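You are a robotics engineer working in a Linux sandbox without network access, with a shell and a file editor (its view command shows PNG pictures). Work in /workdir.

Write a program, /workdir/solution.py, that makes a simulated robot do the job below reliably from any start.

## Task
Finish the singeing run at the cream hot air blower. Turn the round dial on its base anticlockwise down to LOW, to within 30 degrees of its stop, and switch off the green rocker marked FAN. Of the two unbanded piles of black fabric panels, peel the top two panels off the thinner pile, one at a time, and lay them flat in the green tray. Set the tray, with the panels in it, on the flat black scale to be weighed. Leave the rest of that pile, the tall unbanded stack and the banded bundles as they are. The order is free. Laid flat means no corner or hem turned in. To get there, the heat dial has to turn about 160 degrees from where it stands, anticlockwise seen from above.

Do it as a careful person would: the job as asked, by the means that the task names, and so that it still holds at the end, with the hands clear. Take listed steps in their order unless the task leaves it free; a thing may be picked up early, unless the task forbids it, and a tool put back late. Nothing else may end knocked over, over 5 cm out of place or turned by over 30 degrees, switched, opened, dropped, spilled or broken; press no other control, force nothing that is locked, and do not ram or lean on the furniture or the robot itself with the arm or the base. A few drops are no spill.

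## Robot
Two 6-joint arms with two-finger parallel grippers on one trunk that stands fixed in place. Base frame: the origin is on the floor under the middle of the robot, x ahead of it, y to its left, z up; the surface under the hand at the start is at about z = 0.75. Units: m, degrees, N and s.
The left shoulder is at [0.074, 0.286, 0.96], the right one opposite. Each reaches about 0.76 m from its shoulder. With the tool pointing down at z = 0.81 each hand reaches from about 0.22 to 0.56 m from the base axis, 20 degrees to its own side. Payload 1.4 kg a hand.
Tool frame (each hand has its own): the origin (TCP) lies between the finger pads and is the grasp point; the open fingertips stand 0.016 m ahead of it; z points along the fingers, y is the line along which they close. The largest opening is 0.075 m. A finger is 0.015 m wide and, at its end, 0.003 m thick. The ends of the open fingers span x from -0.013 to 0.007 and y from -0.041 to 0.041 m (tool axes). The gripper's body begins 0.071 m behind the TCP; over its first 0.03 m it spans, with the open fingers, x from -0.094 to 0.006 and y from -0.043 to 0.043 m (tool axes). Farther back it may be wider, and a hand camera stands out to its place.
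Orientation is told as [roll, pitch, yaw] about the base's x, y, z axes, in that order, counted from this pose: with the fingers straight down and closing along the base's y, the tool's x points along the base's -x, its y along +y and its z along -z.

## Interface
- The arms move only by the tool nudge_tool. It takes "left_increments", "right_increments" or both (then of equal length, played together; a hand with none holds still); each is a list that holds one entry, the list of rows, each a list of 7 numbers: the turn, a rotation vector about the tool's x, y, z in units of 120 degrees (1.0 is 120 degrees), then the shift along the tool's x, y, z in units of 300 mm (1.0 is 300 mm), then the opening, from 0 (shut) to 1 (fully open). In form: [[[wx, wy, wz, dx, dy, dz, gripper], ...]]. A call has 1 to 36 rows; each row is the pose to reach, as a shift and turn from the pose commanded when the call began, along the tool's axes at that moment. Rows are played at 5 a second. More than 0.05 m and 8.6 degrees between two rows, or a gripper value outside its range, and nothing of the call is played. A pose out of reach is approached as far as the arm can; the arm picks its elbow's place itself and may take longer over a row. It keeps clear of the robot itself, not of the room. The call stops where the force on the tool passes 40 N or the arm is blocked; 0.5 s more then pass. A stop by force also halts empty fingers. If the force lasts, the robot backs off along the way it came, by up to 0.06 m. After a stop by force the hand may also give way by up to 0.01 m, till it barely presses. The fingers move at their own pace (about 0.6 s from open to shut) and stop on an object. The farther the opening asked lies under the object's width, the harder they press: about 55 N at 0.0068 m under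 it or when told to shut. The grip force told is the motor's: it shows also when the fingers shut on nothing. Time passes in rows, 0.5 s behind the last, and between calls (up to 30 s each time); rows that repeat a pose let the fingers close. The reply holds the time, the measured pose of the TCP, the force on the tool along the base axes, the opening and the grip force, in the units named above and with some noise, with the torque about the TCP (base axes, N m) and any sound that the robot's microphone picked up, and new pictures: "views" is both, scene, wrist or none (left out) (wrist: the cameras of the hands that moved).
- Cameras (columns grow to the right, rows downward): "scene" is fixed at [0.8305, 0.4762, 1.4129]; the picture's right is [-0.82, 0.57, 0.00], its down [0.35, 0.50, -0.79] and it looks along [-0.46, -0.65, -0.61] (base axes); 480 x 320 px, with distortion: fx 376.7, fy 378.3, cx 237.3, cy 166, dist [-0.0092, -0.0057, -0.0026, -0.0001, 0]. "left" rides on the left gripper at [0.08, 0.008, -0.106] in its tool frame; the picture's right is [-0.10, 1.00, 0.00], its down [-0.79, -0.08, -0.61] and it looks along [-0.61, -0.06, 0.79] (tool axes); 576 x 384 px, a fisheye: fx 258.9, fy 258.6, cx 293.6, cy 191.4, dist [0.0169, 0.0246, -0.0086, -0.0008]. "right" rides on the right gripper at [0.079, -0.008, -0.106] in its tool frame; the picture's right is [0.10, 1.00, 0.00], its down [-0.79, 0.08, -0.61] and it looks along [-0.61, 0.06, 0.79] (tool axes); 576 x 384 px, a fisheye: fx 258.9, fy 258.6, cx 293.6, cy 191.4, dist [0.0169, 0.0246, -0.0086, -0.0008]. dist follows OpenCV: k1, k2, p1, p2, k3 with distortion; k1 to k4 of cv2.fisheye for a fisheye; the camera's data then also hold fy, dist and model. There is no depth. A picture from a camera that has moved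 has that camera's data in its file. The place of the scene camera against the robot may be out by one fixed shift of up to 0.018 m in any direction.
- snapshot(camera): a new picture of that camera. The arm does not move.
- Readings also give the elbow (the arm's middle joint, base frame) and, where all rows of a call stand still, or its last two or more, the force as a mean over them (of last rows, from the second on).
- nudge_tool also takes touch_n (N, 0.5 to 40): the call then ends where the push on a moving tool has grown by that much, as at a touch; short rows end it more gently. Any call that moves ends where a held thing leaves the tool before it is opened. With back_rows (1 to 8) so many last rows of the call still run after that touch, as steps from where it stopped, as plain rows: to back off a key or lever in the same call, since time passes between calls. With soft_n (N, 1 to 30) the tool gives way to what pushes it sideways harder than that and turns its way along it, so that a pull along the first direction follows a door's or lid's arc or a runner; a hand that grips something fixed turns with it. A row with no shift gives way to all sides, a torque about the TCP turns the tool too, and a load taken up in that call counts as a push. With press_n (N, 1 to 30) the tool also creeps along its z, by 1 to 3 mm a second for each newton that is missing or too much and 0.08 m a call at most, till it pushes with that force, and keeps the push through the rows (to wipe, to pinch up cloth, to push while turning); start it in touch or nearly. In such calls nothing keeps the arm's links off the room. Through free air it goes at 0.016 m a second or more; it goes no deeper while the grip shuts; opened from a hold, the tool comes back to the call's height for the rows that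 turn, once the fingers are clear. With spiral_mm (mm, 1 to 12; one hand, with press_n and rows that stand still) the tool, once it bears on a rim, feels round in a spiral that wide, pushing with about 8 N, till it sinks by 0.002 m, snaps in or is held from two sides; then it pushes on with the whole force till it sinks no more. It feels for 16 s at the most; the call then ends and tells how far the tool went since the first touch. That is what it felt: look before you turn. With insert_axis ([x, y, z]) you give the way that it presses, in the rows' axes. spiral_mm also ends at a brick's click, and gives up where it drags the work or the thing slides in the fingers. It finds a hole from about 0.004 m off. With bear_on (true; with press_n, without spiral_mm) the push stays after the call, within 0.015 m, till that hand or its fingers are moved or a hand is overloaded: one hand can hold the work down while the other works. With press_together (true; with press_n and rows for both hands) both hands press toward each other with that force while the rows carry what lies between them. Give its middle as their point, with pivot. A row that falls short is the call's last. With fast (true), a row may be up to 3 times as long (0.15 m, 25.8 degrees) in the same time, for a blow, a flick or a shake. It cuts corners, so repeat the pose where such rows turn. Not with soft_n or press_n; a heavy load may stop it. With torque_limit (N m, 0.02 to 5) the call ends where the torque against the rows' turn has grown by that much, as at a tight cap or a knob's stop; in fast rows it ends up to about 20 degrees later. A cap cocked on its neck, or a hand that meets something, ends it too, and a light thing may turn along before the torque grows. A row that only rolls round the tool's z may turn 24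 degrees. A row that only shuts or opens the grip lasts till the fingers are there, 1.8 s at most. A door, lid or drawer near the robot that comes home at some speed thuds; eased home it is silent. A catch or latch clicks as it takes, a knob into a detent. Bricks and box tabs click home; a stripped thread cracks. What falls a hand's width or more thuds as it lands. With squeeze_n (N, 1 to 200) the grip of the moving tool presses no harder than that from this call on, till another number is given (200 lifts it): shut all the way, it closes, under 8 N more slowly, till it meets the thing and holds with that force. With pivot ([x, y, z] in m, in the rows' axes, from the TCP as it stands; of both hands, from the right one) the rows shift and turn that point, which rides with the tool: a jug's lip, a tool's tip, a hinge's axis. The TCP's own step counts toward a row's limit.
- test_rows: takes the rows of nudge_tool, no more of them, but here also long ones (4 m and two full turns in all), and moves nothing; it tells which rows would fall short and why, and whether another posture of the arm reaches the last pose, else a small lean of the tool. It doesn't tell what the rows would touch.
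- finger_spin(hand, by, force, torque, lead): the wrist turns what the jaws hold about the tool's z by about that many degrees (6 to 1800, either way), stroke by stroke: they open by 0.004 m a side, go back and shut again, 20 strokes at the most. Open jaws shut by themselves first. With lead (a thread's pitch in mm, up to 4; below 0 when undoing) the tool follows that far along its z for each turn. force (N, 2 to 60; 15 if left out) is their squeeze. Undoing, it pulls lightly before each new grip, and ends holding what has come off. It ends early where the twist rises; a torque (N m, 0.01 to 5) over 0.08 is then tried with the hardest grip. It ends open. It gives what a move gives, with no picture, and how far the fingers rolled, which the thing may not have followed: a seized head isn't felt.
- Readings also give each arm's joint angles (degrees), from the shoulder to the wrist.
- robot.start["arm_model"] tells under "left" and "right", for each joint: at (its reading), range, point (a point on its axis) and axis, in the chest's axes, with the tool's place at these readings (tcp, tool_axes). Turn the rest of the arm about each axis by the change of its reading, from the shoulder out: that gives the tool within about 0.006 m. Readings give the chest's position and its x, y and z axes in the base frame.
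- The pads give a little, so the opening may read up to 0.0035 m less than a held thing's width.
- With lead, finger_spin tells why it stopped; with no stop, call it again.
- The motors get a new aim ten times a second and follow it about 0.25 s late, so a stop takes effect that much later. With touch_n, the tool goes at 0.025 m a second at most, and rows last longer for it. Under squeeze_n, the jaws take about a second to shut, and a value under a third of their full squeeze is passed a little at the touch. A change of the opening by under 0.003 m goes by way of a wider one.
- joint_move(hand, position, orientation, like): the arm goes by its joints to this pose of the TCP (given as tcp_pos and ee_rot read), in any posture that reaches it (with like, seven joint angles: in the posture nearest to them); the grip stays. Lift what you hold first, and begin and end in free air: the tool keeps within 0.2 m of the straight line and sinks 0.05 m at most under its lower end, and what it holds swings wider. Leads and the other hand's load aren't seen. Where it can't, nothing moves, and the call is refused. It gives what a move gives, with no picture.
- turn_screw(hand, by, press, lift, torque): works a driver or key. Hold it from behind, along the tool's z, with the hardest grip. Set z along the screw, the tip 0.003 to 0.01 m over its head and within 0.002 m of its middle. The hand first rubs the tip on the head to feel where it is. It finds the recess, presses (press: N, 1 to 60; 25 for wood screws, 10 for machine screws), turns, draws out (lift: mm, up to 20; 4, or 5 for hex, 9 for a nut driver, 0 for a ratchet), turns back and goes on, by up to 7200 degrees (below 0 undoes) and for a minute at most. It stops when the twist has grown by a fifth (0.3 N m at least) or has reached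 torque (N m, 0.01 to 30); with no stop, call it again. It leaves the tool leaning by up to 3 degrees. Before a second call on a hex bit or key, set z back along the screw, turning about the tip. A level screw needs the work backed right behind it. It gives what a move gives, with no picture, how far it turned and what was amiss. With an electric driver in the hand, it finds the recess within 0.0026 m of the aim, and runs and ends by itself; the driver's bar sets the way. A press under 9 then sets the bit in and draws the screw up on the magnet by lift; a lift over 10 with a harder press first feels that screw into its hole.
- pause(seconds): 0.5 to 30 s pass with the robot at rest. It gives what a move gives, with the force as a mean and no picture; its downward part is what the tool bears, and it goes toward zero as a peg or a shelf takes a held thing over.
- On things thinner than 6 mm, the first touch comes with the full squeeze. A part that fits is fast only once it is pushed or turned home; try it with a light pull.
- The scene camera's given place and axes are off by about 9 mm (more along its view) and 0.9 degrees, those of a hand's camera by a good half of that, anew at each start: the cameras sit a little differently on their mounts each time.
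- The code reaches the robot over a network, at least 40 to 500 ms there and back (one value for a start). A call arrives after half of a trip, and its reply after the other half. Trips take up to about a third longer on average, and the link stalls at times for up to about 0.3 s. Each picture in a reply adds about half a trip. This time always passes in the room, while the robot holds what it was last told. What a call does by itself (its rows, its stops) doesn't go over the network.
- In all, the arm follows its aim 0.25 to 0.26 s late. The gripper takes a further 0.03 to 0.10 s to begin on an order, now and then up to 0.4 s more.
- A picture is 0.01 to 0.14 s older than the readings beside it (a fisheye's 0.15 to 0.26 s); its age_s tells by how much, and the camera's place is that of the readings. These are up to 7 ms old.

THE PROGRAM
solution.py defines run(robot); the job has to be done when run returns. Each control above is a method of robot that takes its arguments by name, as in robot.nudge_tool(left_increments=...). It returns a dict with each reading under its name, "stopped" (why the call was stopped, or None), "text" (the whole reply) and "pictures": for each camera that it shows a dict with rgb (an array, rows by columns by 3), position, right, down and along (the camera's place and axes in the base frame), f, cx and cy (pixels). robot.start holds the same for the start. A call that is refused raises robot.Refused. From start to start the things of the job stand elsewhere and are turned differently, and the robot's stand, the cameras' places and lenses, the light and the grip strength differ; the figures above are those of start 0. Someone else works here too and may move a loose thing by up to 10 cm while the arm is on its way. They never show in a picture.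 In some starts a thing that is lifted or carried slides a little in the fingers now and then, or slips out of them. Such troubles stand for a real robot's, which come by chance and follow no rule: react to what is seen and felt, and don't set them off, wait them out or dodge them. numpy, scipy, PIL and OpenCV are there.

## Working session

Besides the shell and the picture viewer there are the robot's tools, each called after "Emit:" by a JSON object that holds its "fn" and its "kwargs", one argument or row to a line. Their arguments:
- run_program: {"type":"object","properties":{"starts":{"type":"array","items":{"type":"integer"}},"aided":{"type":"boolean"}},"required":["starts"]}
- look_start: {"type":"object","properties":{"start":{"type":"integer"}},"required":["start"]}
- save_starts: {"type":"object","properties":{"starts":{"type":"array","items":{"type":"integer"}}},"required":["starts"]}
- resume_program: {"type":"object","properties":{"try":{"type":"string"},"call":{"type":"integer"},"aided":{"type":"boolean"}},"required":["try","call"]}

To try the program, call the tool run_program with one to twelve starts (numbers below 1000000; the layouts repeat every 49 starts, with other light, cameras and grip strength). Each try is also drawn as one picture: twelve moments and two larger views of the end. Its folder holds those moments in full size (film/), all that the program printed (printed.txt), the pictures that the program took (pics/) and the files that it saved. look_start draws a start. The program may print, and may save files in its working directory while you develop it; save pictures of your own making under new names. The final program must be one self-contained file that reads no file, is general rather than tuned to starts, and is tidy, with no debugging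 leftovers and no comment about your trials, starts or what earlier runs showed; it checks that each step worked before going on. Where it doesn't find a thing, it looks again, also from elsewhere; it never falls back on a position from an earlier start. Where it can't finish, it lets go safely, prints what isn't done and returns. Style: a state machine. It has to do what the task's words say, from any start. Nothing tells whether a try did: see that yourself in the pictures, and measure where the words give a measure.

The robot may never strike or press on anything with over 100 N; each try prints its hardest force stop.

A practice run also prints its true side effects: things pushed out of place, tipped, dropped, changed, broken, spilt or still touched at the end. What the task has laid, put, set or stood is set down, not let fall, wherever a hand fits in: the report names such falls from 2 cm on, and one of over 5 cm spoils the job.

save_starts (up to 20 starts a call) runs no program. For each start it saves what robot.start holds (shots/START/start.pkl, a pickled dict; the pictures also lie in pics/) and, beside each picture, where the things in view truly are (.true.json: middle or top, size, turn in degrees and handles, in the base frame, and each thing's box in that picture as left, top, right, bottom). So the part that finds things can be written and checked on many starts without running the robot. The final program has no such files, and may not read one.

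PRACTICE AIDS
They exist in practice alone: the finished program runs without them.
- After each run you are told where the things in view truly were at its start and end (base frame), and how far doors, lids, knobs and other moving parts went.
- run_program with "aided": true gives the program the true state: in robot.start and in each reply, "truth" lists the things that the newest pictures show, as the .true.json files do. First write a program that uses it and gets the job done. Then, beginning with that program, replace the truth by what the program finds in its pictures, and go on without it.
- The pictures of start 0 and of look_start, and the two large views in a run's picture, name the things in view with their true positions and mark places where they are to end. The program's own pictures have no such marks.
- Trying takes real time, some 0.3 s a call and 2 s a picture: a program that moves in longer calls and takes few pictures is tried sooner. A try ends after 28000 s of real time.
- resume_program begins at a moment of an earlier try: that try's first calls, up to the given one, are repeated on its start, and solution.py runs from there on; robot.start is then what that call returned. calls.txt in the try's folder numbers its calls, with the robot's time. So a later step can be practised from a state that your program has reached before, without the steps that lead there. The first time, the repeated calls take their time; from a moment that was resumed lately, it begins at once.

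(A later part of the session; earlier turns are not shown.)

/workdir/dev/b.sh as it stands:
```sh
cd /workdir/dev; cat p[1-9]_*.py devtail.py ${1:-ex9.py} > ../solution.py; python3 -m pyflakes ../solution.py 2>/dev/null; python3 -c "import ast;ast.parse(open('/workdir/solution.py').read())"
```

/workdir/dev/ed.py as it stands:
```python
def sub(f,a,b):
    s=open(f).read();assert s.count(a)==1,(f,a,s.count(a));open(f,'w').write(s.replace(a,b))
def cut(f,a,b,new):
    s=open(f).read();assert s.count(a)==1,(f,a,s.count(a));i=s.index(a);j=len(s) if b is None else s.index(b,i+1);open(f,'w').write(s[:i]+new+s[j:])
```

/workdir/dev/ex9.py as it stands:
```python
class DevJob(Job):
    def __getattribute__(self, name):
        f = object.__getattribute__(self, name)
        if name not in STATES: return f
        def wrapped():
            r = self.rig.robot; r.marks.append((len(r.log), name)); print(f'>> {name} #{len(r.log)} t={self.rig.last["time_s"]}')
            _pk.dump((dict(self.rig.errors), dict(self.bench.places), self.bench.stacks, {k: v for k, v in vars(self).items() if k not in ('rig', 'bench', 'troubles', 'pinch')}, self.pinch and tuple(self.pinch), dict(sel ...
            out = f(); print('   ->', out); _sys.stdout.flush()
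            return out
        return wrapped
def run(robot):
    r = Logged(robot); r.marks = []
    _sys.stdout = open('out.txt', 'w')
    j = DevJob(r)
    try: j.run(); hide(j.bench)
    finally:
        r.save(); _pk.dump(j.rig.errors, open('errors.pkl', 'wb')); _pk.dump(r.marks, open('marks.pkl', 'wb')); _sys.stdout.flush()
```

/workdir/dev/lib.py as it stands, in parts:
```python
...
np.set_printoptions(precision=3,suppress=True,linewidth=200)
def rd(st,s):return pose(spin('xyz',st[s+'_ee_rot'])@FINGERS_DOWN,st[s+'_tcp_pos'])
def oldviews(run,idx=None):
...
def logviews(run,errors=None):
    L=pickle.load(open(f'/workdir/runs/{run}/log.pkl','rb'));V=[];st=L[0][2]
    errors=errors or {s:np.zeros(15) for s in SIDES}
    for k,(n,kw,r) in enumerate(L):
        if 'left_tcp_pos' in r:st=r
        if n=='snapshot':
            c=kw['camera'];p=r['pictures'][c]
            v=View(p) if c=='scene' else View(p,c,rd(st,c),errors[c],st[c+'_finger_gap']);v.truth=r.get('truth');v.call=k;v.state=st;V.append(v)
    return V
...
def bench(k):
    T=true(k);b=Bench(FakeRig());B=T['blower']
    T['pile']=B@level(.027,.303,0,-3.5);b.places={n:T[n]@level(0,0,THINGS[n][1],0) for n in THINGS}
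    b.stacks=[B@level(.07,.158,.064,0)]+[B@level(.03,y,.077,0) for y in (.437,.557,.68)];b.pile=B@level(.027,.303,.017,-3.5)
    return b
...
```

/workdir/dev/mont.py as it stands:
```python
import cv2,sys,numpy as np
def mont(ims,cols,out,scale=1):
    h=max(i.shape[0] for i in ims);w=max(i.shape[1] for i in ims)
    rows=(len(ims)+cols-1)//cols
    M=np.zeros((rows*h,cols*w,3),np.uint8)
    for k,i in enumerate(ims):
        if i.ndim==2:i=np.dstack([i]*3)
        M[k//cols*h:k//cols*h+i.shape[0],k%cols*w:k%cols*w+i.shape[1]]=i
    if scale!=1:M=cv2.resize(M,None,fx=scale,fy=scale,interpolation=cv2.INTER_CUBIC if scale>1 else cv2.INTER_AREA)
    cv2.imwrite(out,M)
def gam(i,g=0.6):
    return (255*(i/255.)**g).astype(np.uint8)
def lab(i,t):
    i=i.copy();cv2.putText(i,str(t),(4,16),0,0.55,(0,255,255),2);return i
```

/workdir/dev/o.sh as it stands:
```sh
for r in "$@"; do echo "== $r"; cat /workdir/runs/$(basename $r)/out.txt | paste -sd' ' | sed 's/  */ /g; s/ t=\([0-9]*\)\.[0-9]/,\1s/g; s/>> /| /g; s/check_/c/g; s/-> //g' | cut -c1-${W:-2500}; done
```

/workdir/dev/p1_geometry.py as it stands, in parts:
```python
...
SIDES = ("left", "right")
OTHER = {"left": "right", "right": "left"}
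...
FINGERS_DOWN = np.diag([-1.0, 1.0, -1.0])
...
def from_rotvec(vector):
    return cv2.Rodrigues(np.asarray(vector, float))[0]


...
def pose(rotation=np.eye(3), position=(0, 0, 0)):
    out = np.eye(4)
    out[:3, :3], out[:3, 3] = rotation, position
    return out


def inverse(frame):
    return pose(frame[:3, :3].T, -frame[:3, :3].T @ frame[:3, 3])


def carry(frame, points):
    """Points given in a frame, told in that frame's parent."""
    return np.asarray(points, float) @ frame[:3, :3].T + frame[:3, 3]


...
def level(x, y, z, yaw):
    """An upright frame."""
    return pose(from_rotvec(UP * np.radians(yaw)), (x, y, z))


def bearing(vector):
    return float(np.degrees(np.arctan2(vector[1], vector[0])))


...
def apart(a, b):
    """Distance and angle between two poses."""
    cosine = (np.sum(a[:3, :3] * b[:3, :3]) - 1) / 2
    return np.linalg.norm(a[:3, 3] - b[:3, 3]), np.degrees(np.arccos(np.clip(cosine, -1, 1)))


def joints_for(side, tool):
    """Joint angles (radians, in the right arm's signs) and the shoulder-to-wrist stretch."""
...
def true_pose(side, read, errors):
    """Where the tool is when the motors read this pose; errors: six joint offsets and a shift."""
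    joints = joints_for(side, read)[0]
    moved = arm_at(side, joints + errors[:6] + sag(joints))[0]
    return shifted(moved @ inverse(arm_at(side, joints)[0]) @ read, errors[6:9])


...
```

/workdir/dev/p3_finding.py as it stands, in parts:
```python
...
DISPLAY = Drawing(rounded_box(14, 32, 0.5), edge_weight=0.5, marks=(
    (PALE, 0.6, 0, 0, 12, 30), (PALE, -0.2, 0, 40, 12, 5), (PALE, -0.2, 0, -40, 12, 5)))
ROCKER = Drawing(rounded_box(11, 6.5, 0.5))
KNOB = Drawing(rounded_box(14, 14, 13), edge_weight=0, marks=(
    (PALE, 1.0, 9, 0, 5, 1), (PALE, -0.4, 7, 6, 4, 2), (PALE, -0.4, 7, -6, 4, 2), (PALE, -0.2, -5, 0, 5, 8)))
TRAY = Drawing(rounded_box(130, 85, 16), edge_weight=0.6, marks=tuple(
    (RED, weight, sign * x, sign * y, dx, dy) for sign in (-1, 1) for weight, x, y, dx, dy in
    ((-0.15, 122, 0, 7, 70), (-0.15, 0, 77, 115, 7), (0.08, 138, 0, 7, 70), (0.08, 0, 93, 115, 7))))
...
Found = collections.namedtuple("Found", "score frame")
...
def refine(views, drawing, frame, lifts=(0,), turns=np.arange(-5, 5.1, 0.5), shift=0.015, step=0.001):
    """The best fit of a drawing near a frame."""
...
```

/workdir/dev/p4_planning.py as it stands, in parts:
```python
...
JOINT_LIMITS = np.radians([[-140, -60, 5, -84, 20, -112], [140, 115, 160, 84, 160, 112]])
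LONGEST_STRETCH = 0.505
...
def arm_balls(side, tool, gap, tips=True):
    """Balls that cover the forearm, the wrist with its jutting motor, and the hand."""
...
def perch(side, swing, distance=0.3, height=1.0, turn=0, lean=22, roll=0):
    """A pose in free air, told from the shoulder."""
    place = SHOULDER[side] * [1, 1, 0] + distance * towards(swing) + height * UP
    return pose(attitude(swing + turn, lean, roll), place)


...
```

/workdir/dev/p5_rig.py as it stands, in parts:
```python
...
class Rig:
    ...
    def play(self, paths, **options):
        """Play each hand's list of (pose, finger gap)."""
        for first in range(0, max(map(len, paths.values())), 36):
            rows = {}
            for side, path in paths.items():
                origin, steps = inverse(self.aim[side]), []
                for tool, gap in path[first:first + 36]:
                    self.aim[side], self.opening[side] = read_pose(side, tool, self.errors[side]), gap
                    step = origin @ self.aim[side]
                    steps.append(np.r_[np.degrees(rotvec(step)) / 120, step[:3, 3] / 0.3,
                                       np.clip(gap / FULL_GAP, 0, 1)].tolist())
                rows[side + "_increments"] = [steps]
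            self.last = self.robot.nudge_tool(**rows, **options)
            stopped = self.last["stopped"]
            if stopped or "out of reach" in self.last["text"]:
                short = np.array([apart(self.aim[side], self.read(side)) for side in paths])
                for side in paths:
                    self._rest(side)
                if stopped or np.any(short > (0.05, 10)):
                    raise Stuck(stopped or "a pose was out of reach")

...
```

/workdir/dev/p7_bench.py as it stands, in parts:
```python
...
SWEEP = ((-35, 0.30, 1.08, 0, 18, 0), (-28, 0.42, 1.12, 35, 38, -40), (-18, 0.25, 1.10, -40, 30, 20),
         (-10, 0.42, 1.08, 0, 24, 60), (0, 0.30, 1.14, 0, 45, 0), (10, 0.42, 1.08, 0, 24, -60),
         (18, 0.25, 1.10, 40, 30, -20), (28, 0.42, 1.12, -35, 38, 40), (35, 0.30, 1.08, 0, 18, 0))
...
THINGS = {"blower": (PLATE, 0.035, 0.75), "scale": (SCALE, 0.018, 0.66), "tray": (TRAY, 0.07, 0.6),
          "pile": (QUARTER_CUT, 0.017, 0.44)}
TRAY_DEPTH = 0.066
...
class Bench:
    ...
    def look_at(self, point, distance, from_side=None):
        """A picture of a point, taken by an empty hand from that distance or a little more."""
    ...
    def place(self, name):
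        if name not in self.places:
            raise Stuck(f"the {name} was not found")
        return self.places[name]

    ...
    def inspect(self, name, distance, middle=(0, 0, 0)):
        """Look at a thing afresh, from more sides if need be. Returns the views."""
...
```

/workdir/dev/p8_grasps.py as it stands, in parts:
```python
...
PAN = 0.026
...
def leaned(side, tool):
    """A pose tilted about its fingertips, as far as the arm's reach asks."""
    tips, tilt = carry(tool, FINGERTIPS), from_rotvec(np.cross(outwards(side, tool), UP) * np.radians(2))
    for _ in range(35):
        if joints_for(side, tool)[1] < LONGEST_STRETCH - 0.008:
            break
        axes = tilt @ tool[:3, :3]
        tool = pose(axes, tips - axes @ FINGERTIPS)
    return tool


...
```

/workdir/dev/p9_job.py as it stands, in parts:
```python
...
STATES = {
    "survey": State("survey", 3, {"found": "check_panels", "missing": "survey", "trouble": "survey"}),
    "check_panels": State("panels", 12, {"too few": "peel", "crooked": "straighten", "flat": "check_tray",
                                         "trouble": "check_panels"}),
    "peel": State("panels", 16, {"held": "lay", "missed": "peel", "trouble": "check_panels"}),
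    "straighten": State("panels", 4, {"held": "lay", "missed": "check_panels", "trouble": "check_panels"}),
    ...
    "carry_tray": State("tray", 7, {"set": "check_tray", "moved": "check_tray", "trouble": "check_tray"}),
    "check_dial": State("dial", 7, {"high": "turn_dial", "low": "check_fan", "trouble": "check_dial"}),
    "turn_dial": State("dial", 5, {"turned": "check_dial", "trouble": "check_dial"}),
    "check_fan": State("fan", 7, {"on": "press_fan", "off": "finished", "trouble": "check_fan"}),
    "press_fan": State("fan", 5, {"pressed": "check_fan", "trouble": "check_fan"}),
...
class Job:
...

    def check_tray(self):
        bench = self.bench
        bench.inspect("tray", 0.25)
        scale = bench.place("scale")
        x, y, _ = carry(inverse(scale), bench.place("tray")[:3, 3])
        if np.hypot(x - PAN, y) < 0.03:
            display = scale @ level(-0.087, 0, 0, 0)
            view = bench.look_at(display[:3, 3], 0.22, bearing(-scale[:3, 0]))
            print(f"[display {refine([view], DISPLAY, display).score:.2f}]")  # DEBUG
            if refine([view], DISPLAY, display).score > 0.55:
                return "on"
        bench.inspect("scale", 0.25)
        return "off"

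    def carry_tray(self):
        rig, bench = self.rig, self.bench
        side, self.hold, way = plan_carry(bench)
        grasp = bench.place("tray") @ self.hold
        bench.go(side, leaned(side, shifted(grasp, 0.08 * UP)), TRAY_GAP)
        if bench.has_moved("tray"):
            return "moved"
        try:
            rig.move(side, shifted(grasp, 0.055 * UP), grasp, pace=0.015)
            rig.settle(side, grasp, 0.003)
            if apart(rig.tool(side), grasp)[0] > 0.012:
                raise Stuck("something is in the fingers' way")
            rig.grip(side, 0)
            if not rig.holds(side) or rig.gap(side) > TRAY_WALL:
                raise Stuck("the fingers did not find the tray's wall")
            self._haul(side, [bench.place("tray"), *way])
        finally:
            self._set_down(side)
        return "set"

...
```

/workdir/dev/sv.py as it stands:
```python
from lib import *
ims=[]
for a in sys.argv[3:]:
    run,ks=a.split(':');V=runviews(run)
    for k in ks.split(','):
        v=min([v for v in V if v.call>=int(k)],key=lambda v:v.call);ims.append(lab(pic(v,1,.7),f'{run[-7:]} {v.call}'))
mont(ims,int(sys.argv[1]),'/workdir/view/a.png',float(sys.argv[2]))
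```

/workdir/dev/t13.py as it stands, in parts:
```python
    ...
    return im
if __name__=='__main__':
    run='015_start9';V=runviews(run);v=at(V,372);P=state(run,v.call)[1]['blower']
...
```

```bash
cd /workdir/dev; sed -i "s/'bench', 'troubles', 'pinch'/'bench', 'faults', 'pinch'/" ex9.py; cat > mock.py <<'E'
from lib import *
import lib,io,contextlib
L0=pickle.load(open('/workdir/runs/016_start32/log.pkl','rb'));ST=L0[0][2];del L0
class Mock:
    class Refused(Exception):pass
    def __init__(s):
        s.T={d:perch(d,*SWEEP[-1]) for d in SIDES};s.g={d:.075 for d in SIDES};s.start=s.reply();s.rows=0;s.calls=0;s.pics=0;s.job=None;s.low=(1,'');s.arms=(1,'')
    def reply(s):
        r=dict(stopped=None,text='')
        for d in SIDES:r.update({d+'_tcp_pos':s.T[d][:3,3],d+'_ee_rot':Rotation.from_matrix(s.T[d][:3,:3]@FINGERS_DOWN.T).as_euler('xyz',True),d+'_finger_gap':s.g[d]})
        return r
    def nudge_tool(s,**kw):
        s.calls+=1
        for d in SIDES:
            if d+'_increments' not in kw:continue
            rows=kw[d+'_increments'][0];T0=P=s.T[d];assert 1<=len(rows)<=36;s.rows+=len(rows)+2.5
            O=arm_balls(OTHER[d],s.T[OTHER[d]],.075)
            for w in rows:
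                w=np.array(w);T=T0@pose(from_rotvec(np.radians(w[:3]*120)),w[3:6]*.3);a=apart(P,T);assert a[0]<.05 and a[1]<8.6,a;P=T
                q,st=joints_for(d,T)
                if st>.512 or abs(q[3])>np.radians(86) or abs(q[5])>np.radians(119):print('LIMIT',s.state,d,round(st,3),np.degrees(q).round(),file=sys.stderr)
                A=arm_balls(d,T,.075);s.arms=min(s.arms,((np.linalg.norm(A[:,None,:3]-O[:,:3],axis=2)-A[:,3:]-O[:,3]).min().round(3),s.state))
            s.T[d]=T;s.g[d]=max(w[6]*.075,{'turn_dial':.029,'press_fan':0}.get(s.state,.003))
        return s.reply()
def sim(k,mod=None,err=None):
    r=Mock();j=Job(r);b=j.bench;B=bench(k)
    if mod:mod(B)
    if err is not None:
        for d in SIDES:j.rig.errors[d][3]=np.radians(err);j.rig.errors[d][6:9]=-(true_pose(d,perch(d,0,.33,.81,0,0),j.rig.errors[d])-perch(d,0,.33,.81,0,0))[:3,3]
    def look(d):r.pics+=1
    j.rig.look=look;b.survey=lambda:0;b.take_stock=lambda:(b.places.update(B.places),b.stacks.extend(B.stacks))
    b.track=lambda *a,**k:True;b.has_moved=lambda *a,**k:False;j._rim_height=lambda *a:0
    lib.panels_in_tray=lambda v,f:([f]*j.laid,0)
    def ref(v,d,f,*a,**k):
        if d is KNOB:return Found(1,f@level(0,0,0,105 if j.visits['turn_dial'] else -60))
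        if d is ROCKER:return Found(1-(f[2,0]>0)*(.5-bool(j.visits['press_fan'])),f)
        return Found(1,f)
    lib.refine=ref;seq=[]
    for n in STATES:
        def w(n=n,f=getattr(j,n)):
            r.state=n;t=time.time()
            try:return f()
            finally:seq.append((time.time()-t,n))
        setattr(j,n,w)
    o=io.StringIO();t=time.time()
    with contextlib.redirect_stdout(o):j.run()
    print(k,f'{r.rows/5:.0f}s {r.calls}c {r.pics}p cpu{time.time()-t:.0f} arms {r.arms[0]} {r.arms[1]} slow {max(seq)[0]:.0f} {max(seq)[1]}',*sorted(set(l for l in o.getvalue().split('\n') if l[:3] in('Tro','Not'))),flush=True)
if __name__=='__main__':
    for k in eval(sys.argv[1]):sim(k,err=float(sys.argv[2]) if len(sys.argv)>2 else None)
E
(OMP_NUM_THREADS=1 timeout 550 python3 mock.py 'range(0,49,2)' > m0.txt 2>&1 &  OMP_NUM_THREADS=1 timeout 550 python3 mock.py 'range(1,49,2)' > m1.txt 2>&1; wait); cat m0.txt m1.txt | cut -c1-200 | head -70
```

```text
0 216s 91c 13p cpu3 arms 0.094 lay slow 1 press_fan
2 200s 89c 13p cpu2 arms 0.114 carry_tray slow 1 press_fan
4 189s 89c 13p cpu3 arms 0.197 lay slow 1 press_fan
6 173s 86c 13p cpu2 arms 0.2 carry_tray slow 1 press_fan
8 171s 82c 13p cpu2 arms 0.234 check_panels slow 1 press_fan
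10 194s 90c 13p cpu3 arms 0.128 carry_tray slow 1 press_fan
12 191s 89c 13p cpu2 arms 0.171 carry_tray slow 1 press_fan
14 208s 93c 13p cpu2 arms 0.11 lay slow 1 press_fan
16 194s 91c 13p cpu2 arms 0.166 carry_tray slow 1 press_fan
18 198s 91c 13p cpu2 arms 0.096 carry_tray slow 1 press_fan
20 203s 90c 13p cpu2 arms 0.113 carry_tray slow 1 press_fan
22 167s 83c 13p cpu2 arms 0.238 check_panels slow 0 press_fan
24 174s 85c 13p cpu2 arms 0.237 carry_tray slow 0 press_fan
26 211s 91c 13p cpu2 arms 0.123 carry_tray slow 1 press_fan
28 206s 90c 13p cpu2 arms 0.147 carry_tray slow 1 press_fan
30 168s 85c 16p cpu4 arms 0.336 check_panels slow 1 press_fan Not done: setting the tray on the scale. Trouble in check_tray: no free hand can look there
32 211s 91c 13p cpu2 arms 0.114 lay slow 1 press_fan
34 211s 90c 13p cpu2 arms 0.123 carry_tray slow 1 press_fan
36 198s 90c 13p cpu2 arms 0.141 carry_tray slow 1 press_fan
38 174s 85c 13p cpu2 arms 0.147 check_panels slow 1 press_fan
40 206s 90c 13p cpu2 arms 0.124 carry_tray slow 1 press_fan
42 170s 83c 13p cpu2 arms 0.2 carry_tray slow 1 press_fan
44 192s 90c 13p cpu2 arms 0.129 carry_tray slow 1 press_fan
46 194s 91c 13p cpu2 arms 0.107 carry_tray slow 1 press_fan
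48 192s 90c 13p cpu2 arms 0.146 carry_tray slow 1 press_fan
1 202s 89c 13p cpu2 arms 0.203 carry_tray slow 1 press_fan
3 216s 92c 13p cpu3 arms 0.123 carry_tray slow 1 press_fan
5 174s 83c 13p cpu2 arms 0.217 carry_tray slow 1 press_fan
7 194s 91c 13p cpu3 arms 0.096 carry_tray slow 1 press_fan
9 193s 90c 13p cpu3 arms 0.138 carry_tray slow 1 press_fan
11 201s 88c 13p cpu2 arms 0.126 carry_tray slow 1 press_fan
13 176s 85c 13p cpu2 arms 0.162 check_panels slow 1 press_fan
15 158s 81c 13p cpu3 arms 0.323 check_tray slow 1 press_fan
17 169s 86c 13p cpu2 arms 0.161 check_panels slow 1 press_fan
19 201s 91c 13p cpu2 arms 0.167 lay slow 1 press_fan
21 200s 91c 13p cpu2 arms 0.099 carry_tray slow 1 press_fan
23 188s 89c 13p cpu2 arms 0.163 carry_tray slow 1 press_fan
25 196s 91c 13p cpu2 arms 0.113 carry_tray slow 1 press_fan
27 207s 90c 13p cpu2 arms 0.126 carry_tray slow 1 press_fan
29 192s 91c 13p cpu2 arms 0.147 carry_tray slow 1 press_fan
31 171s 83c 13p cpu2 arms 0.162 check_panels slow 1 press_fan
33 197s 92c 13p cpu2 arms 0.106 carry_tray slow 1 press_fan
35 197s 91c 13p cpu2 arms 0.095 carry_tray slow 1 press_fan
37 195s 91c 13p cpu2 arms 0.094 carry_tray slow 1 press_fan
39 164s 85c 13p cpu2 arms 0.218 carry_tray slow 1 press_fan
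41 199s 90c 13p cpu2 arms 0.108 carry_tray slow 1 press_fan
43 168s 83c 13p cpu2 arms 0.192 check_panels slow 1 press_fan
45 189s 89c 13p cpu2 arms 0.185 carry_tray slow 1 press_fan
47 172s 83c 13p cpu2 arms 0.169 check_panels slow 1 press_fan
```

```bash
cd /workdir/dev; python3 - <<'E'
from ed import *
cut('p9_job.py','    def check_tray(self):','    def carry_tray','''    def check_tray(self):
        if self._stands_on_scale(self.bench.inspect("tray", 0.25)):
            return "on"
        self.bench.inspect("scale", 0.25)
        return "off"

    def _stands_on_scale(self, views):
        """Whether the scale's display shows beside the tray or, where it is hidden, the tray stands raised."""
        scale = self.bench.place("scale")
        rim = refine(views, TRAY, self.bench.place("tray"), lifts=(0, -THINGS["scale"][1])).frame
        x, y, z = carry(inverse(scale), rim[:3, 3])
        if np.hypot(x - PAN, y) > 0.03:
            return False
        display = scale @ level(-0.087, 0, 0, 0)
        try:
            view = self.bench.look_at(display[:3, 3], 0.22, bearing(-scale[:3, 0]))
        except Stuck:
            return z > TRAY_DEPTH
        print(f"[display {refine([view], DISPLAY, display).score:.2f}]")  # DEBUG
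        return refine([view], DISPLAY, display).score > 0.55

''')
E
python3 mock.py '[30,15]'; python3 mock.py '[30,15,0,1,5,19,27,28]' 5;python3 mock.py '[30,15,0,1,5,19,27,28]' -5; bash b.sh
```

```text
30 162s 80c 12p cpu2 arms 0.336 check_panels slow 1 press_fan
15 158s 81c 13p cpu2 arms 0.323 check_tray slow 1 press_fan
30 156s 80c 12p cpu2 arms 0.363 check_panels slow 1 press_fan
15 150s 81c 13p cpu2 arms 0.326 check_tray slow 1 press_fan
0 222s 93c 13p cpu3 arms 0.097 lay slow 1 press_fan
1 202s 89c 13p cpu2 arms 0.203 carry_tray slow 1 press_fan
5 198s 87c 13p cpu2 arms 0.216 carry_tray slow 1 press_fan
19 199s 91c 13p cpu2 arms 0.145 carry_tray slow 1 press_fan
27 201s 90c 13p cpu2 arms 0.122 carry_tray slow 1 press_fan
28 206s 90c 13p cpu2 arms 0.14 carry_tray slow 1 press_fan
30 159s 80c 12p cpu2 arms 0.336 check_panels slow 1 press_fan
15 154s 81c 13p cpu2 arms 0.321 check_tray slow 1 press_fan
0 216s 91c 13p cpu2 arms 0.093 lay slow 0 carry_tray
1 178s 85c 13p cpu2 arms 0.205 carry_tray slow 0 press_fan
5 170s 83c 13p cpu2 arms 0.219 carry_tray slow 0 press_fan
19 209s 91c 13p cpu2 arms 0.163 lay slow 0 press_fan
27 207s 90c 13p cpu2 arms 0.127 carry_tray slow 0 press_fan
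28 208s 90c 13p cpu2 arms 0.149 carry_tray slow 0 press_fanLIMIT peel right 0.487 [-8. 39. 53. 86. 95. 40.]
LIMIT peel right 0.487 [-8. 39. 53. 86. 95. 40.]
```

```bash
cd /workdir/dev; python3 - <<'E'
from ed import *
sub('p8_grasps.py','''        if joints_for(side, tool)[1] < LONGEST_STRETCH - 0.008:''','''        joints, stretch = joints_for(side, tool)
        if stretch < LONGEST_STRETCH - 0.008 and joints[3] < JOINT_LIMITS[1, 3] - np.radians(5):''')
E
python3 mock.py '[0,1,5,19,27,28]' -5; bash b.sh
```

```text
0 216s 91c 13p cpu2 arms 0.093 lay slow 0 carry_tray
1 178s 85c 13p cpu2 arms 0.205 carry_tray slow 0 press_fan
5 170s 83c 13p cpu2 arms 0.219 carry_tray slow 0 press_fan
19 209s 91c 13p cpu2 arms 0.163 lay slow 0 press_fan
27 207s 90c 13p cpu2 arms 0.127 carry_tray slow 0 press_fan
28 208s 90c 13p cpu2 arms 0.149 carry_tray slow 0 press_fan
```

Emit:
{"fn": "run_program", "kwargs": {
  "starts": [30,15,9],
  "aided": true
}}

```text
start 30: the program ran to its end; ended at 921 s after 529 calls; force stops 0; side effects: none; picture: runs/019_start30/film.png
truly, at the start (base frame, m): heat dial middle [0.607, 0.267, 0.797], turned to 60.0 degrees (shut -110.0, open 110.0); black quarter panel middle [0.422, 0.495, 0.767], its own corners [[0.328, 0.477, 0.767], [0.378, 0.409, 0.767], [0.515, 0.516, 0.767], [0.455, 0.548, 0.767]], 100% lying open; done tray top [0.378, 0.194, 0.754], turned -24.0 degrees; black quarter panel middle [0.425, 0.498, 0.765], its own corners [[0.333, 0.47, 0.765], [0.39, 0.407, 0.765], [0.515, 0.527, 0.765], [0.452, 0.553, 0.765]], 100% lying open; green tray middle [0.378, 0.194, 0.785], turned -24.0 degrees; kitchen scale pan top [0.168, 0.451, 0.768], turned -45.0 degrees; fan switch middle [0.657, 0.351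, 0.788], turned to 12.0 degrees (shut -12.0, open 12.0); kitchen scale middle [0.156, 0.438, 0.759], turned -45.0 degrees; black quarter panel middle [0.424, 0.495, 0.758], its own corners [[0.331, 0.471, 0.758], [0.385, 0.407, 0.758], [0.515, 0.52, 0.758], [0.454, 0.55, 0.758]], 100% lying open; black quarter panel middle [0.425, 0.495, 0.751], its own corners [[0.331, 0.473, 0.751], [0.384, 0.407, 0.751], [0.517, 0.518, 0.751], [0.456, 0.548, 0.751]], 100% lying open; black quarter panel middle [0.425, 0.5, 0.753], its own corners [[0.332, 0.474, 0.753], [0.387, 0.411, 0.753], [0.515, 0.527, 0.753], [0.453, 0.555, 0.753]], 100% lying open; banded black bundle middle [0.32, 0.599, 0.788], turned -45.0 degrees; black collar panel middle [0.55, 0.433, 0.814], its own corners [[0.451, 0.414, 0.813], [0.51, 0.341, 0.813], [0.628, 0.431, 0.814], [0.569, 0.505, 0.814]], 100% lying open; black collar panel middle [0.551, 0.435, 0.812], its own corners [[0.454, 0.409, 0.812], [0.518, 0.34, 0.812], [0.629, 0.438, 0.812], [0.564, 0.508, 0.812]], 100% lying open; black collar panel middle [0.55, 0.434, 0.81], its own corners [[0.453, 0.408, 0.81], [0.516, 0.339, 0.81], [0.628, 0.436, 0.81], [0.564, 0.506, 0.81]], 100% lying open; black collar panel middle [0.55, 0.435, 0.808], its own corners [[0.452, 0.415, 0.808], [0.51, 0.342, 0.808], [0.628, 0.432, 0.808], [0.569, 0.506, 0.808]], 100% lying open
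truly, at the end (base frame, m): heat dial middle [0.607, 0.267, 0.797], turned to -94.2 degrees (shut -110.0, open 110.0); black quarter panel middle [0.314, 0.428, 0.773], its own corners [[0.238, 0.482, 0.774], [0.222, 0.399, 0.773], [0.392, 0.376, 0.77], [0.374, 0.442, 0.771]], 100% lying open; done tray top [0.311, 0.437, 0.771], turned -14.0 degrees; black quarter panel middle [0.407, 0.493, 0.765], its own corners [[0.335, 0.432, 0.766], [0.41, 0.396, 0.764], [0.476, 0.556, 0.765], [0.408, 0.554, 0.765]], 100% lying open; green tray middle [0.311, 0.436, 0.802], turned -14.0 degrees; kitchen scale pan top [0.168, 0.451, 0.768], turned -45.0 degrees; fan switch middle [0.656, 0.35, 0.788], turned to -12.0 degrees (shut -12.0, open 12.0)
truly, parts that move: heat dial turns from -110 (shut) to 110 (open) degrees: 60 at the start, -94.2 to 60 on the way, -94.2 at the end; fan switch turns from -12 (shut) to 12 (open) degrees: 12 at the start, -12 to 12 on the way, -12 at the end; blower head turns from -12 (shut) to 20 (open) degrees: 0.1 at the start, 0.1 to 0.1 on the way, 0.1 at the end; heater switch turns from -12 (shut) to 12 (open) degrees: -12 at the start, -12 to -12 on the way, -12 at the end

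start 15: the program ran to its end; ended at 316 s after 212 calls; force stops 0; side effects: none; picture: runs/019_start15/film.png
truly, at the start (base frame, m): heat dial middle [0.303, -0.571, 0.797], turned to 60.0 degrees (shut -110.0, open 110.0); black quarter panel middle [0.531, -0.386, 0.767], its own corners [[0.512, -0.293, 0.767], [0.445, -0.343, 0.767], [0.551, -0.479, 0.767], [0.583, -0.419, 0.767]], 100% lying open; done tray top [0.316, -0.279, 0.754], turned -26.0 degrees; black quarter panel middle [0.533, -0.39, 0.765], its own corners [[0.505, -0.298, 0.765], [0.443, -0.355, 0.765], [0.562, -0.48, 0.765], [0.588, -0.417, 0.765]], 100% lying open; green tray middle [0.316, -0.279, 0.785], turned -26.0 degrees; kitchen scale pan top [0.486, -0.133, 0.768], turned -135.0 degrees; fan switch middle [0.386, -0.621, 0.788], turned to 12.0 degrees (shut -12.0, open 12.0); kitchen scale tare button middle [0.374, -0.098, 0.769], slid to -0.0 (shut 0.0, open 0.002); black collar panel middle [0.469, -0.515, 0.814], its own corners [[0.45, -0.416, 0.813], [0.376, -0.474, 0.813], [0.466, -0.593, 0.814], [0.54, -0.533, 0.814]], 100% lying open; black collar panel middle [0.469, -0.514, 0.81], its own corners [[0.443, -0.417, 0.81], [0.374, -0.481, 0.81], [0.471, -0.593, 0.81], [0.542, -0.528, 0.81]], 100% lying open; black collar panel middle [0.468, -0.514, 0.799], its own corners [[0.448, -0.415, 0.799], [0.375, -0.474, 0.799], [0.466, -0.592, 0.799], [0.54, -0.532, 0.799]], 100% lying open; black collar panel middle [0.47, -0.515, 0.812], its own corners [[0.444, -0.418, 0.812], [0.375, -0.482, 0.812], [0.474, -0.593, 0.812], [0.543, -0.528, 0.812]], 100% lying open; black collar panel middle [0.47, -0.515, 0.808], its own corners [[0.451, -0.416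, 0.808], [0.377, -0.475, 0.808], [0.468, -0.593, 0.808], [0.542, -0.533, 0.808]], 100% lying open; black collar panel middle [0.469, -0.516, 0.805], its own corners [[0.446, -0.418, 0.804], [0.375, -0.479, 0.804], [0.47, -0.594, 0.805], [0.542, -0.532, 0.805]], 100% lying open; black collar panel middle [0.469, -0.514, 0.797], its own corners [[0.444, -0.417, 0.797], [0.375, -0.48, 0.797], [0.472, -0.592, 0.797], [0.542, -0.528, 0.797]], 100% lying open; black collar panel middle [0.47, -0.515, 0.803], its own corners [[0.446, -0.418, 0.803], [0.376, -0.48, 0.803], [0.472, -0.593, 0.803], [0.543, -0.53, 0.803]], 100% lying open
truly, at the end (base frame, m): heat dial middle [0.303, -0.571, 0.797], turned to -107.9 degrees (shut -110.0, open 110.0); black quarter panel middle [0.5, -0.138, 0.773], its own corners [[0.417, -0.183, 0.773], [0.484, -0.233, 0.773], [0.582, -0.091, 0.773], [0.515, -0.078, 0.773]], 100% lying open; done tray top [0.495, -0.138, 0.772], turned 45.0 degrees; black quarter panel middle [0.5, -0.142, 0.776], its own corners [[0.414, -0.181, 0.774], [0.478, -0.235, 0.774], [0.585, -0.101, 0.775], [0.519, -0.084, 0.775]], 100% lying open; green tray middle [0.495, -0.138, 0.803], turned 45.0 degrees; kitchen scale pan top [0.486, -0.133, 0.768], turned -135.0 degrees; fan switch middle [0.386, -0.62, 0.788], turned to -12.0 degrees (shut -12.0, open 12.0)
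truly, parts that move: heat dial turns from -110 (shut) to 110 (open) degrees: 60 at the start, -107.9 to 60 on the way, -107.9 at the end; fan switch turns from -12 (shut) to 12 (open) degrees: 12 at the start, -12 to 12 on the way, -12 at the end; kitchen scale tare button slides from 0 (shut) to 2 (open) mm: -0 at the start, -0 to -0 on the way, -0 at the end; blower head turns from -12 (shut) to 20 (open) degrees: 0.1 at the start, 0.1 to 0.8 on the way, 0.8 at the end; heater switch turns from -12 (shut) to 12 (open) degrees: -12 at the start, -12 to -12 on the way, -12 at the end

start 9: the program ran to its end; ended at 511 s after 272 calls; force stops 1, the hardest at 42 N; side effects: none; picture: runs/019_start9/film.png
truly, at the start (base frame, m): heat dial middle [0.568, -0.24, 0.797], turned to 60.0 degrees (shut -110.0, open 110.0); black quarter panel middle [0.599, 0.052, 0.767], its own corners [[0.519, 0.105, 0.767], [0.507, 0.022, 0.767], [0.678, 0.001, 0.767], [0.659, 0.066, 0.767]], 100% lying open; done tray top [0.343, -0.137, 0.754], turned -115.0 degrees; black quarter panel middle [0.602, 0.051, 0.765], its own corners [[0.518, 0.096, 0.765], [0.514, 0.012, 0.765], [0.687, 0.008, 0.765], [0.661, 0.071, 0.765]], 100% lying open; green tray middle [0.343, -0.137, 0.785], turned -115.0 degrees; kitchen scale pan top [0.388, 0.2, 0.768], turned -90.0 degrees; fan switch middle [0.662, -0.216, 0.788], turned to 12.0 degrees (shut -12.0, open 12.0); kitchen scale tare button middle [0.284, 0.145, 0.769], slid to -0.0 (shut 0.0, open 0.002); kitchen scale middle [0.37, 0.2, 0.759], turned -90.0 degrees; bag of panels middle [0.406, -0.779, 0.785]; black quarter panel middle [0.6, 0.05, 0.762], its own corners [[0.517, 0.098, 0.762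], [0.51, 0.014, 0.762], [0.683, 0.004, 0.762], [0.659, 0.068, 0.762]], 100% lying open; black quarter panel middle [0.6, 0.05, 0.758], its own corners [[0.518, 0.099, 0.758], [0.51, 0.015, 0.758], [0.683, 0.003, 0.758], [0.66, 0.068, 0.758]], 100% lying open; black quarter panel middle [0.602, 0.05, 0.76], its own corners [[0.521, 0.101, 0.76], [0.511, 0.018, 0.76], [0.683, 0.001, 0.76], [0.662, 0.065, 0.76]], 100% lying open; black quarter panel middle [0.602, 0.051, 0.756], its own corners [[0.521, 0.101, 0.756], [0.511, 0.018, 0.756], [0.684, 0.002, 0.756], [0.662, 0.067, 0.756]], 100% lying open; black quarter panel middle [0.602, 0.05, 0.755], its own corners [[0.52, 0.099, 0.754], [0.512, 0.016, 0.755], [0.684, 0.003, 0.754], [0.662, 0.067, 0.755]], 100% lying open; black quarter panel middle [0.6, 0.05, 0.751], its own corners [[0.519, 0.1, 0.751], [0.509, 0.017, 0.751], [0.682, 0.001, 0.751], [0.66, 0.065, 0.751]], 100% lying open
truly, at the end (base frame, m): heat dial middle [0.568, -0.24, 0.797], turned to -101.8 degrees (shut -110.0, open 110.0); black quarter panel middle [0.519, 0.186, 0.83], its own corners [[0.476, 0.27, 0.829], [0.425, 0.204, 0.829], [0.562, 0.101, 0.829], [0.578, 0.168, 0.829]], 100% lying open; done tray top [0.563, 0.181, 0.828], turned -44.0 degrees; black quarter panel middle [0.519, 0.185, 0.832], its own corners [[0.474, 0.268, 0.832], [0.424, 0.201, 0.831], [0.567, 0.103, 0.831], [0.578, 0.17, 0.831]], 100% lying open; green tray middle [0.563, 0.181, 0.859], turned -44.0 degrees; fan switch middle [0.661, -0.216, 0.788], turned to -12.0 degrees (shut -12.0, open 12.0)
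truly, parts that move: heat dial turns from -110 (shut) to 110 (open) degrees: 60 at the start, -101.8 to 60 on the way, -101.8 at the end; fan switch turns from -12 (shut) to 12 (open) degrees: 12 at the start, -12 to 12 on the way, -12 at the end; kitchen scale tare button slides from 0 (shut) to 2 (open) mm: -0 at the start, -0 to -0 on the way, -0 at the end; blower head turns from -12 (shut) to 20 (open) degrees: 0.1 at the start, 0.1 to 0.1 on the way, 0.1 at the end; heater switch turns from -12 (shut) to 12 (open) degrees: -12 at the start, -12 to -12 on the way, -12 at the end
```

```bash
cd /workdir/dev; bash o.sh ../runs/019*
```

```text
== ../runs/019_start15
| survey #1,0s found | cpanels #50,50s in tray 0 0.0 too few | peel #54,75s [right depth 0.022 gap 0.0033] held | lay #68,99s [tray 0.14 0.17] [tray 0.57 0.57] laid | cpanels #78,112s in tray 1 0.0 too few | peel #81,115s [right depth 0.022 gap 0.003] held | lay #95,140s [tray 0.14 0.17] [tray 0.53 0.53] laid | cpanels #105,153s in tray 1 0.0 flat | ctray #108,156s off | carry_tray #114,164s [tray 0.12 0.17] [tray 0.50 0.53] [slid 0.000] [slid 0.000] [slid 0.000] [slid 0.000] [slid 0.000] [slid 0.000] set | ctray #149,206s [display 1.06] on | cdial #155,217s [dial 0.35 170] high | turn_dial #158,223s turned | cdial #191,274s [dial 0.40 2] low | cfan #194,279s [fan 0.80 0.53] on | press_fan #197,284s # 200 {'heard': 'click'} pressed | cfan #203,297s [fan 0.52 0.82] off
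== ../runs/019_start30
| survey #1,0s missing | survey #48,53s found | cpanels #86,126s in tray 0 0.0 too few | peel #90,157s [left depth 0.022 gap 0.0033] held | lay #101,180s [tray 0.55 0.55] [tray 0.26 0.27] laid | cpanels #111,195s in tray 1 0.01 too few | peel #114,200s [left depth 0.022 gap 0.013] missed | peel #129,229s [left depth 0.014 gap 0.0059] missed | peel #142,251s [left depth 0.014 gap 0.0103] missed | peel #157,273s [left depth 0.014 gap 0.0057] missed | peel #172,295s [left depth 0.014 gap 0.0058] missed | peel #185,313s [left depth 0.014 gap 0.0127] missed | peel #200,334s [left depth 0.014 gap 0.0055] missed | peel #216,357s [left depth 0.014 gap 0.0056] missed | peel #229,375s [left depth 0.014 gap 0.0122] missed | peel #244,395s [left depth 0.014 gap 0.0056] missed | peel #259,416s [left depth 0.014 gap 0.0057] missed | peel #272,435s [left depth 0.014 gap 0.0128] missed | peel #287,456s [left depth 0.014 gap 0.0059] missed | peel #303,483s [left depth 0.014 gap 0.0058] missed | peel #316,502s [left depth 0.014 gap 0.0123] missed Not done: laying two panels flat in the tray. | ctray #332,529s off | carry_tray #348,567s [tray 0.75 0.75] [tray 0.27 0.27] [slid 0.000] [slid 0.000] [slid 0.000] [slid 0.000] [slid 0.000] [slid 0.000] # 382 {'stopped': 'stopped in row 2 (left hand): the arm was blocked (hand on something outside); the commanded pose is now the measured one'} Trouble in carry_tray: stopped in row 2 (left hand): the arm was blocked (hand on something outside); the commanded pose is now the measured one | ctray #384,625s Trouble in ctray: the scale is not where it was | ctray #403,667s Trouble in ctray: the scale is not where it was | ctray #420,709s Trouble in ctray: the scale is not where it was | ctray #440,756s Trouble in ctray: the scale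 is not where it was Not done: setting the tray on the scale. | cdial #461,810s [dial 0.47 166] high | turn_dial #464,815s turned | cdial #508,879s [dial 0.42 16] low | cfan #511,884s [fan 0.63 0.56] on | press_fan #514,889s # 517 {'heard': 'click'} pressed | cfan #520,902s [fan 0.57 0.76] off
== ../runs/019_start9
| survey #1,0s found | cpanels #46,45s in tray 0 0.0 too few | peel #50,71s [left depth 0.022 gap 0.0035] held | lay #64,104s [tray 0.53 0.53] [tray 0.65 0.65] laid | cpanels #74,120s in tray 1 0.0 too few | peel #78,131s [left depth 0.022 gap 0.0029] held | lay #92,165s [tray 0.50 0.50] [tray 0.62 0.62] laid | cpanels #102,180s in tray 1 0.02 flat | ctray #106,191s off | carry_tray #113,204s [tray 0.53 0.58] [tray 0.64 0.64] [slid -0.027] [slid -0.027] [slid -0.000] [slid 0.000] [slid 0.000] [slid 0.000] [slid -0.030] [slid -0.027] [slid -0.027] # 155 {'stopped': 'stopped in row 1 (left hand): the force on the tool passed its limit at 42 N (the readings are from after the stop); the commanded pose is now the measured one'} Trouble in carry_tray: stopped in row 1 (left hand): the force on the tool passed its limit at 42 N (the readings are from after the stop); the commanded pose is now the measured one | ctray #157,252s Trouble in ctray: the tray is not where it was | ctray #170,285s Trouble in ctray: the tray is not where it was | ctray #182,316s Trouble in ctray: the tray is not where it was | ctray #194,346s Trouble in ctray: the tray is not where it was Not done: setting the tray on the scale. | cdial #212,399s [dial 0.41 172] high | turn_dial #215,405s turned | cdial #250,459s [dial 0.50 4] low | cfan #253,464s [fan 0.82 0.57] on | press_fan #256,470s # 260 {'heard': 'click'} pressed | cfan #263,488s [fan 0.55 0.84] off
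```

```bash
cd /workdir/dev; python3 calls.py 019_start9 l 113 158 t; python3 sv.py 3 0.7 019_start9:122,126,131,141,146,153
```

```text
113 208s n10 [267.7 -97.1 856.7] l5 s0.3 [-2  1  1] g40.0/0 [0.343, -0.137, 0.785] y-115.0 t0 [0.75, 0.82][0.388, 0.2, 0.768]  
118 213s n6 [ 268.3 -101.1  780.9] l5 s0.6 [-1  2  3] g40.0/0 [0.343, -0.137, 0.785] y-115.0 t0 [0.75, 0.82][0.388, 0.2, 0.768]  
119 213s n1 [266.5 -99.9 775.5] l5 s0.6 [ 2 -5  0] g40.0/0 [0.343, -0.137, 0.785] y-115.0 t0 [0.75, 0.82][0.388, 0.2, 0.768]  
120 215s n3 [266.1 -98.6 773.3] l5 s0.4 [ 1 -2  2] g2.6/58 [0.342, -0.136, 0.786] y-114.0 t1 [0.75, 0.822][0.388, 0.2, 0.768]  
123 218s n6 [260.9 -90.4 817.3] l4 s-2.2 [ 2 -2 -4] g2.6/58 [0.335, -0.127, 0.803] y-114.0 t2 [0.764, 0.842][0.388, 0.2, 0.768]  
126 221s n3 [280.9 -87.1 827.5] l5 s-1.4 [-3  6 -2] g2.6/58 [0.36, -0.11, 0.816] y-102.0 t1 [0.778, 0.854][0.388, 0.2, 0.768]  
129 224s n3 [306.9 -82.2 829.1] l5 s-1.1 [ 1 -2 -1] g2.6/58 [0.389, -0.088, 0.818] y-90.0 t1 [0.78, 0.857][0.388, 0.2, 0.768]  
132 227s n1 [311.8 -81.4 820.6] l4 s-1.4 [-8 10 -3] g2.6/58 [0.394, -0.087, 0.81] y-90.0 t1 [0.772, 0.848][0.388, 0.2, 0.768]  
133 228s n4 [313.2 -34.1 814.1] l4 s-1.6 [ 5 -9 -3] g2.6/58 [0.395, -0.039, 0.802] y-90.0 t1 [0.765, 0.839][0.388, 0.2, 0.768]  
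136 231s n1 [311.6 -32.1 818. ] l3 s-1.9 [ 1 -1 -5] g2.6/58 [0.394, -0.036, 0.806] y-90.0 t2 [0.768, 0.844][0.388, 0.2, 0.768]  
137 232s n1 [314.7 -38.5 826.2] l4 s-1.4 [-5  6 -4] g2.6/58 [0.398, -0.043, 0.815] y-90.0 t1 [0.778, 0.853][0.388, 0.2, 0.768]  
138 232s n1 [314.1 -37.5 822.7] l4 s-1.4 [ 5 -6 -3] g2.6/58 [0.398, -0.041, 0.811] y-90.0 t1 [0.774, 0.849][0.388, 0.2, 0.768]  
139 234s n4 [312.2  10.5 821.2] l4 s-1.5 [ 4 -6 -3] g2.6/58 [0.395, 0.006, 0.81] y-90.0 t1 [0.773, 0.847][0.388, 0.2, 0.768]  
142 237s n4 [312.7  56.9 823.1] l4 s-1.3 [ 5 -6 -4] g2.6/58 [0.395, 0.052, 0.813] y-90.0 t1 [0.776, 0.849][0.388, 0.2, 0.768]  
145 240s n4 [311.1 103.4 824.2] l4 s-1.7 [ 3 -3 -2] g2.6/58 [0.394, 0.099, 0.813] y-90.0 t1 [0.776, 0.851][0.388, 0.2, 0.768]  
148 243s n4 [311.6 150.  825.7] l4 s-1.7 [ 4 -4 -2] g2.6/58 [0.395, 0.145, 0.815] y-90.0 t2 [0.776, 0.853][0.388, 0.2, 0.768]  
151 246s n4 [309.8 196.2 827.1] l5 s-1.8 [ 4 -2 -3] g2.6/57 [0.393, 0.192, 0.816] y-89.0 t2 [0.776, 0.856][0.388, 0.2, 0.768]  
154 251s n12 [311.9 202.  806.7] l3 s-0.5 [-2 -1 36] g2.8/58 [0.4, 0.196, 0.803] y-89.0 t0 [0.768, 0.839][0.388, 0.2, 0.768]  
155 252s n1 [310.9 202.5 812. ] l3 s-0.8 [0 0 2] g2.8/58 [0.395, 0.198, 0.803] y-89.0 t0 [0.768, 0.839][0.388, 0.2, 0.768] stopped in row 1 (left hand): the force on the tool passed i 
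156 253s n1 [310.9 201.5 811.8] l3 s-0.8 [-3  1  0] g2.8/58 [0.396, 0.197, 0.803] y-89.0 t0 [0.768, 0.838][0.388, 0.2, 0.768]  
157 256s n12 [ 287.   424.4 1053.7] l32 s15.5 [ 1 -3 -7] g2.8/59 [0.328, 0.493, 1.069] y-33.0 t35 [0.953, 1.186][0.388, 0.2, 0.768]  
```

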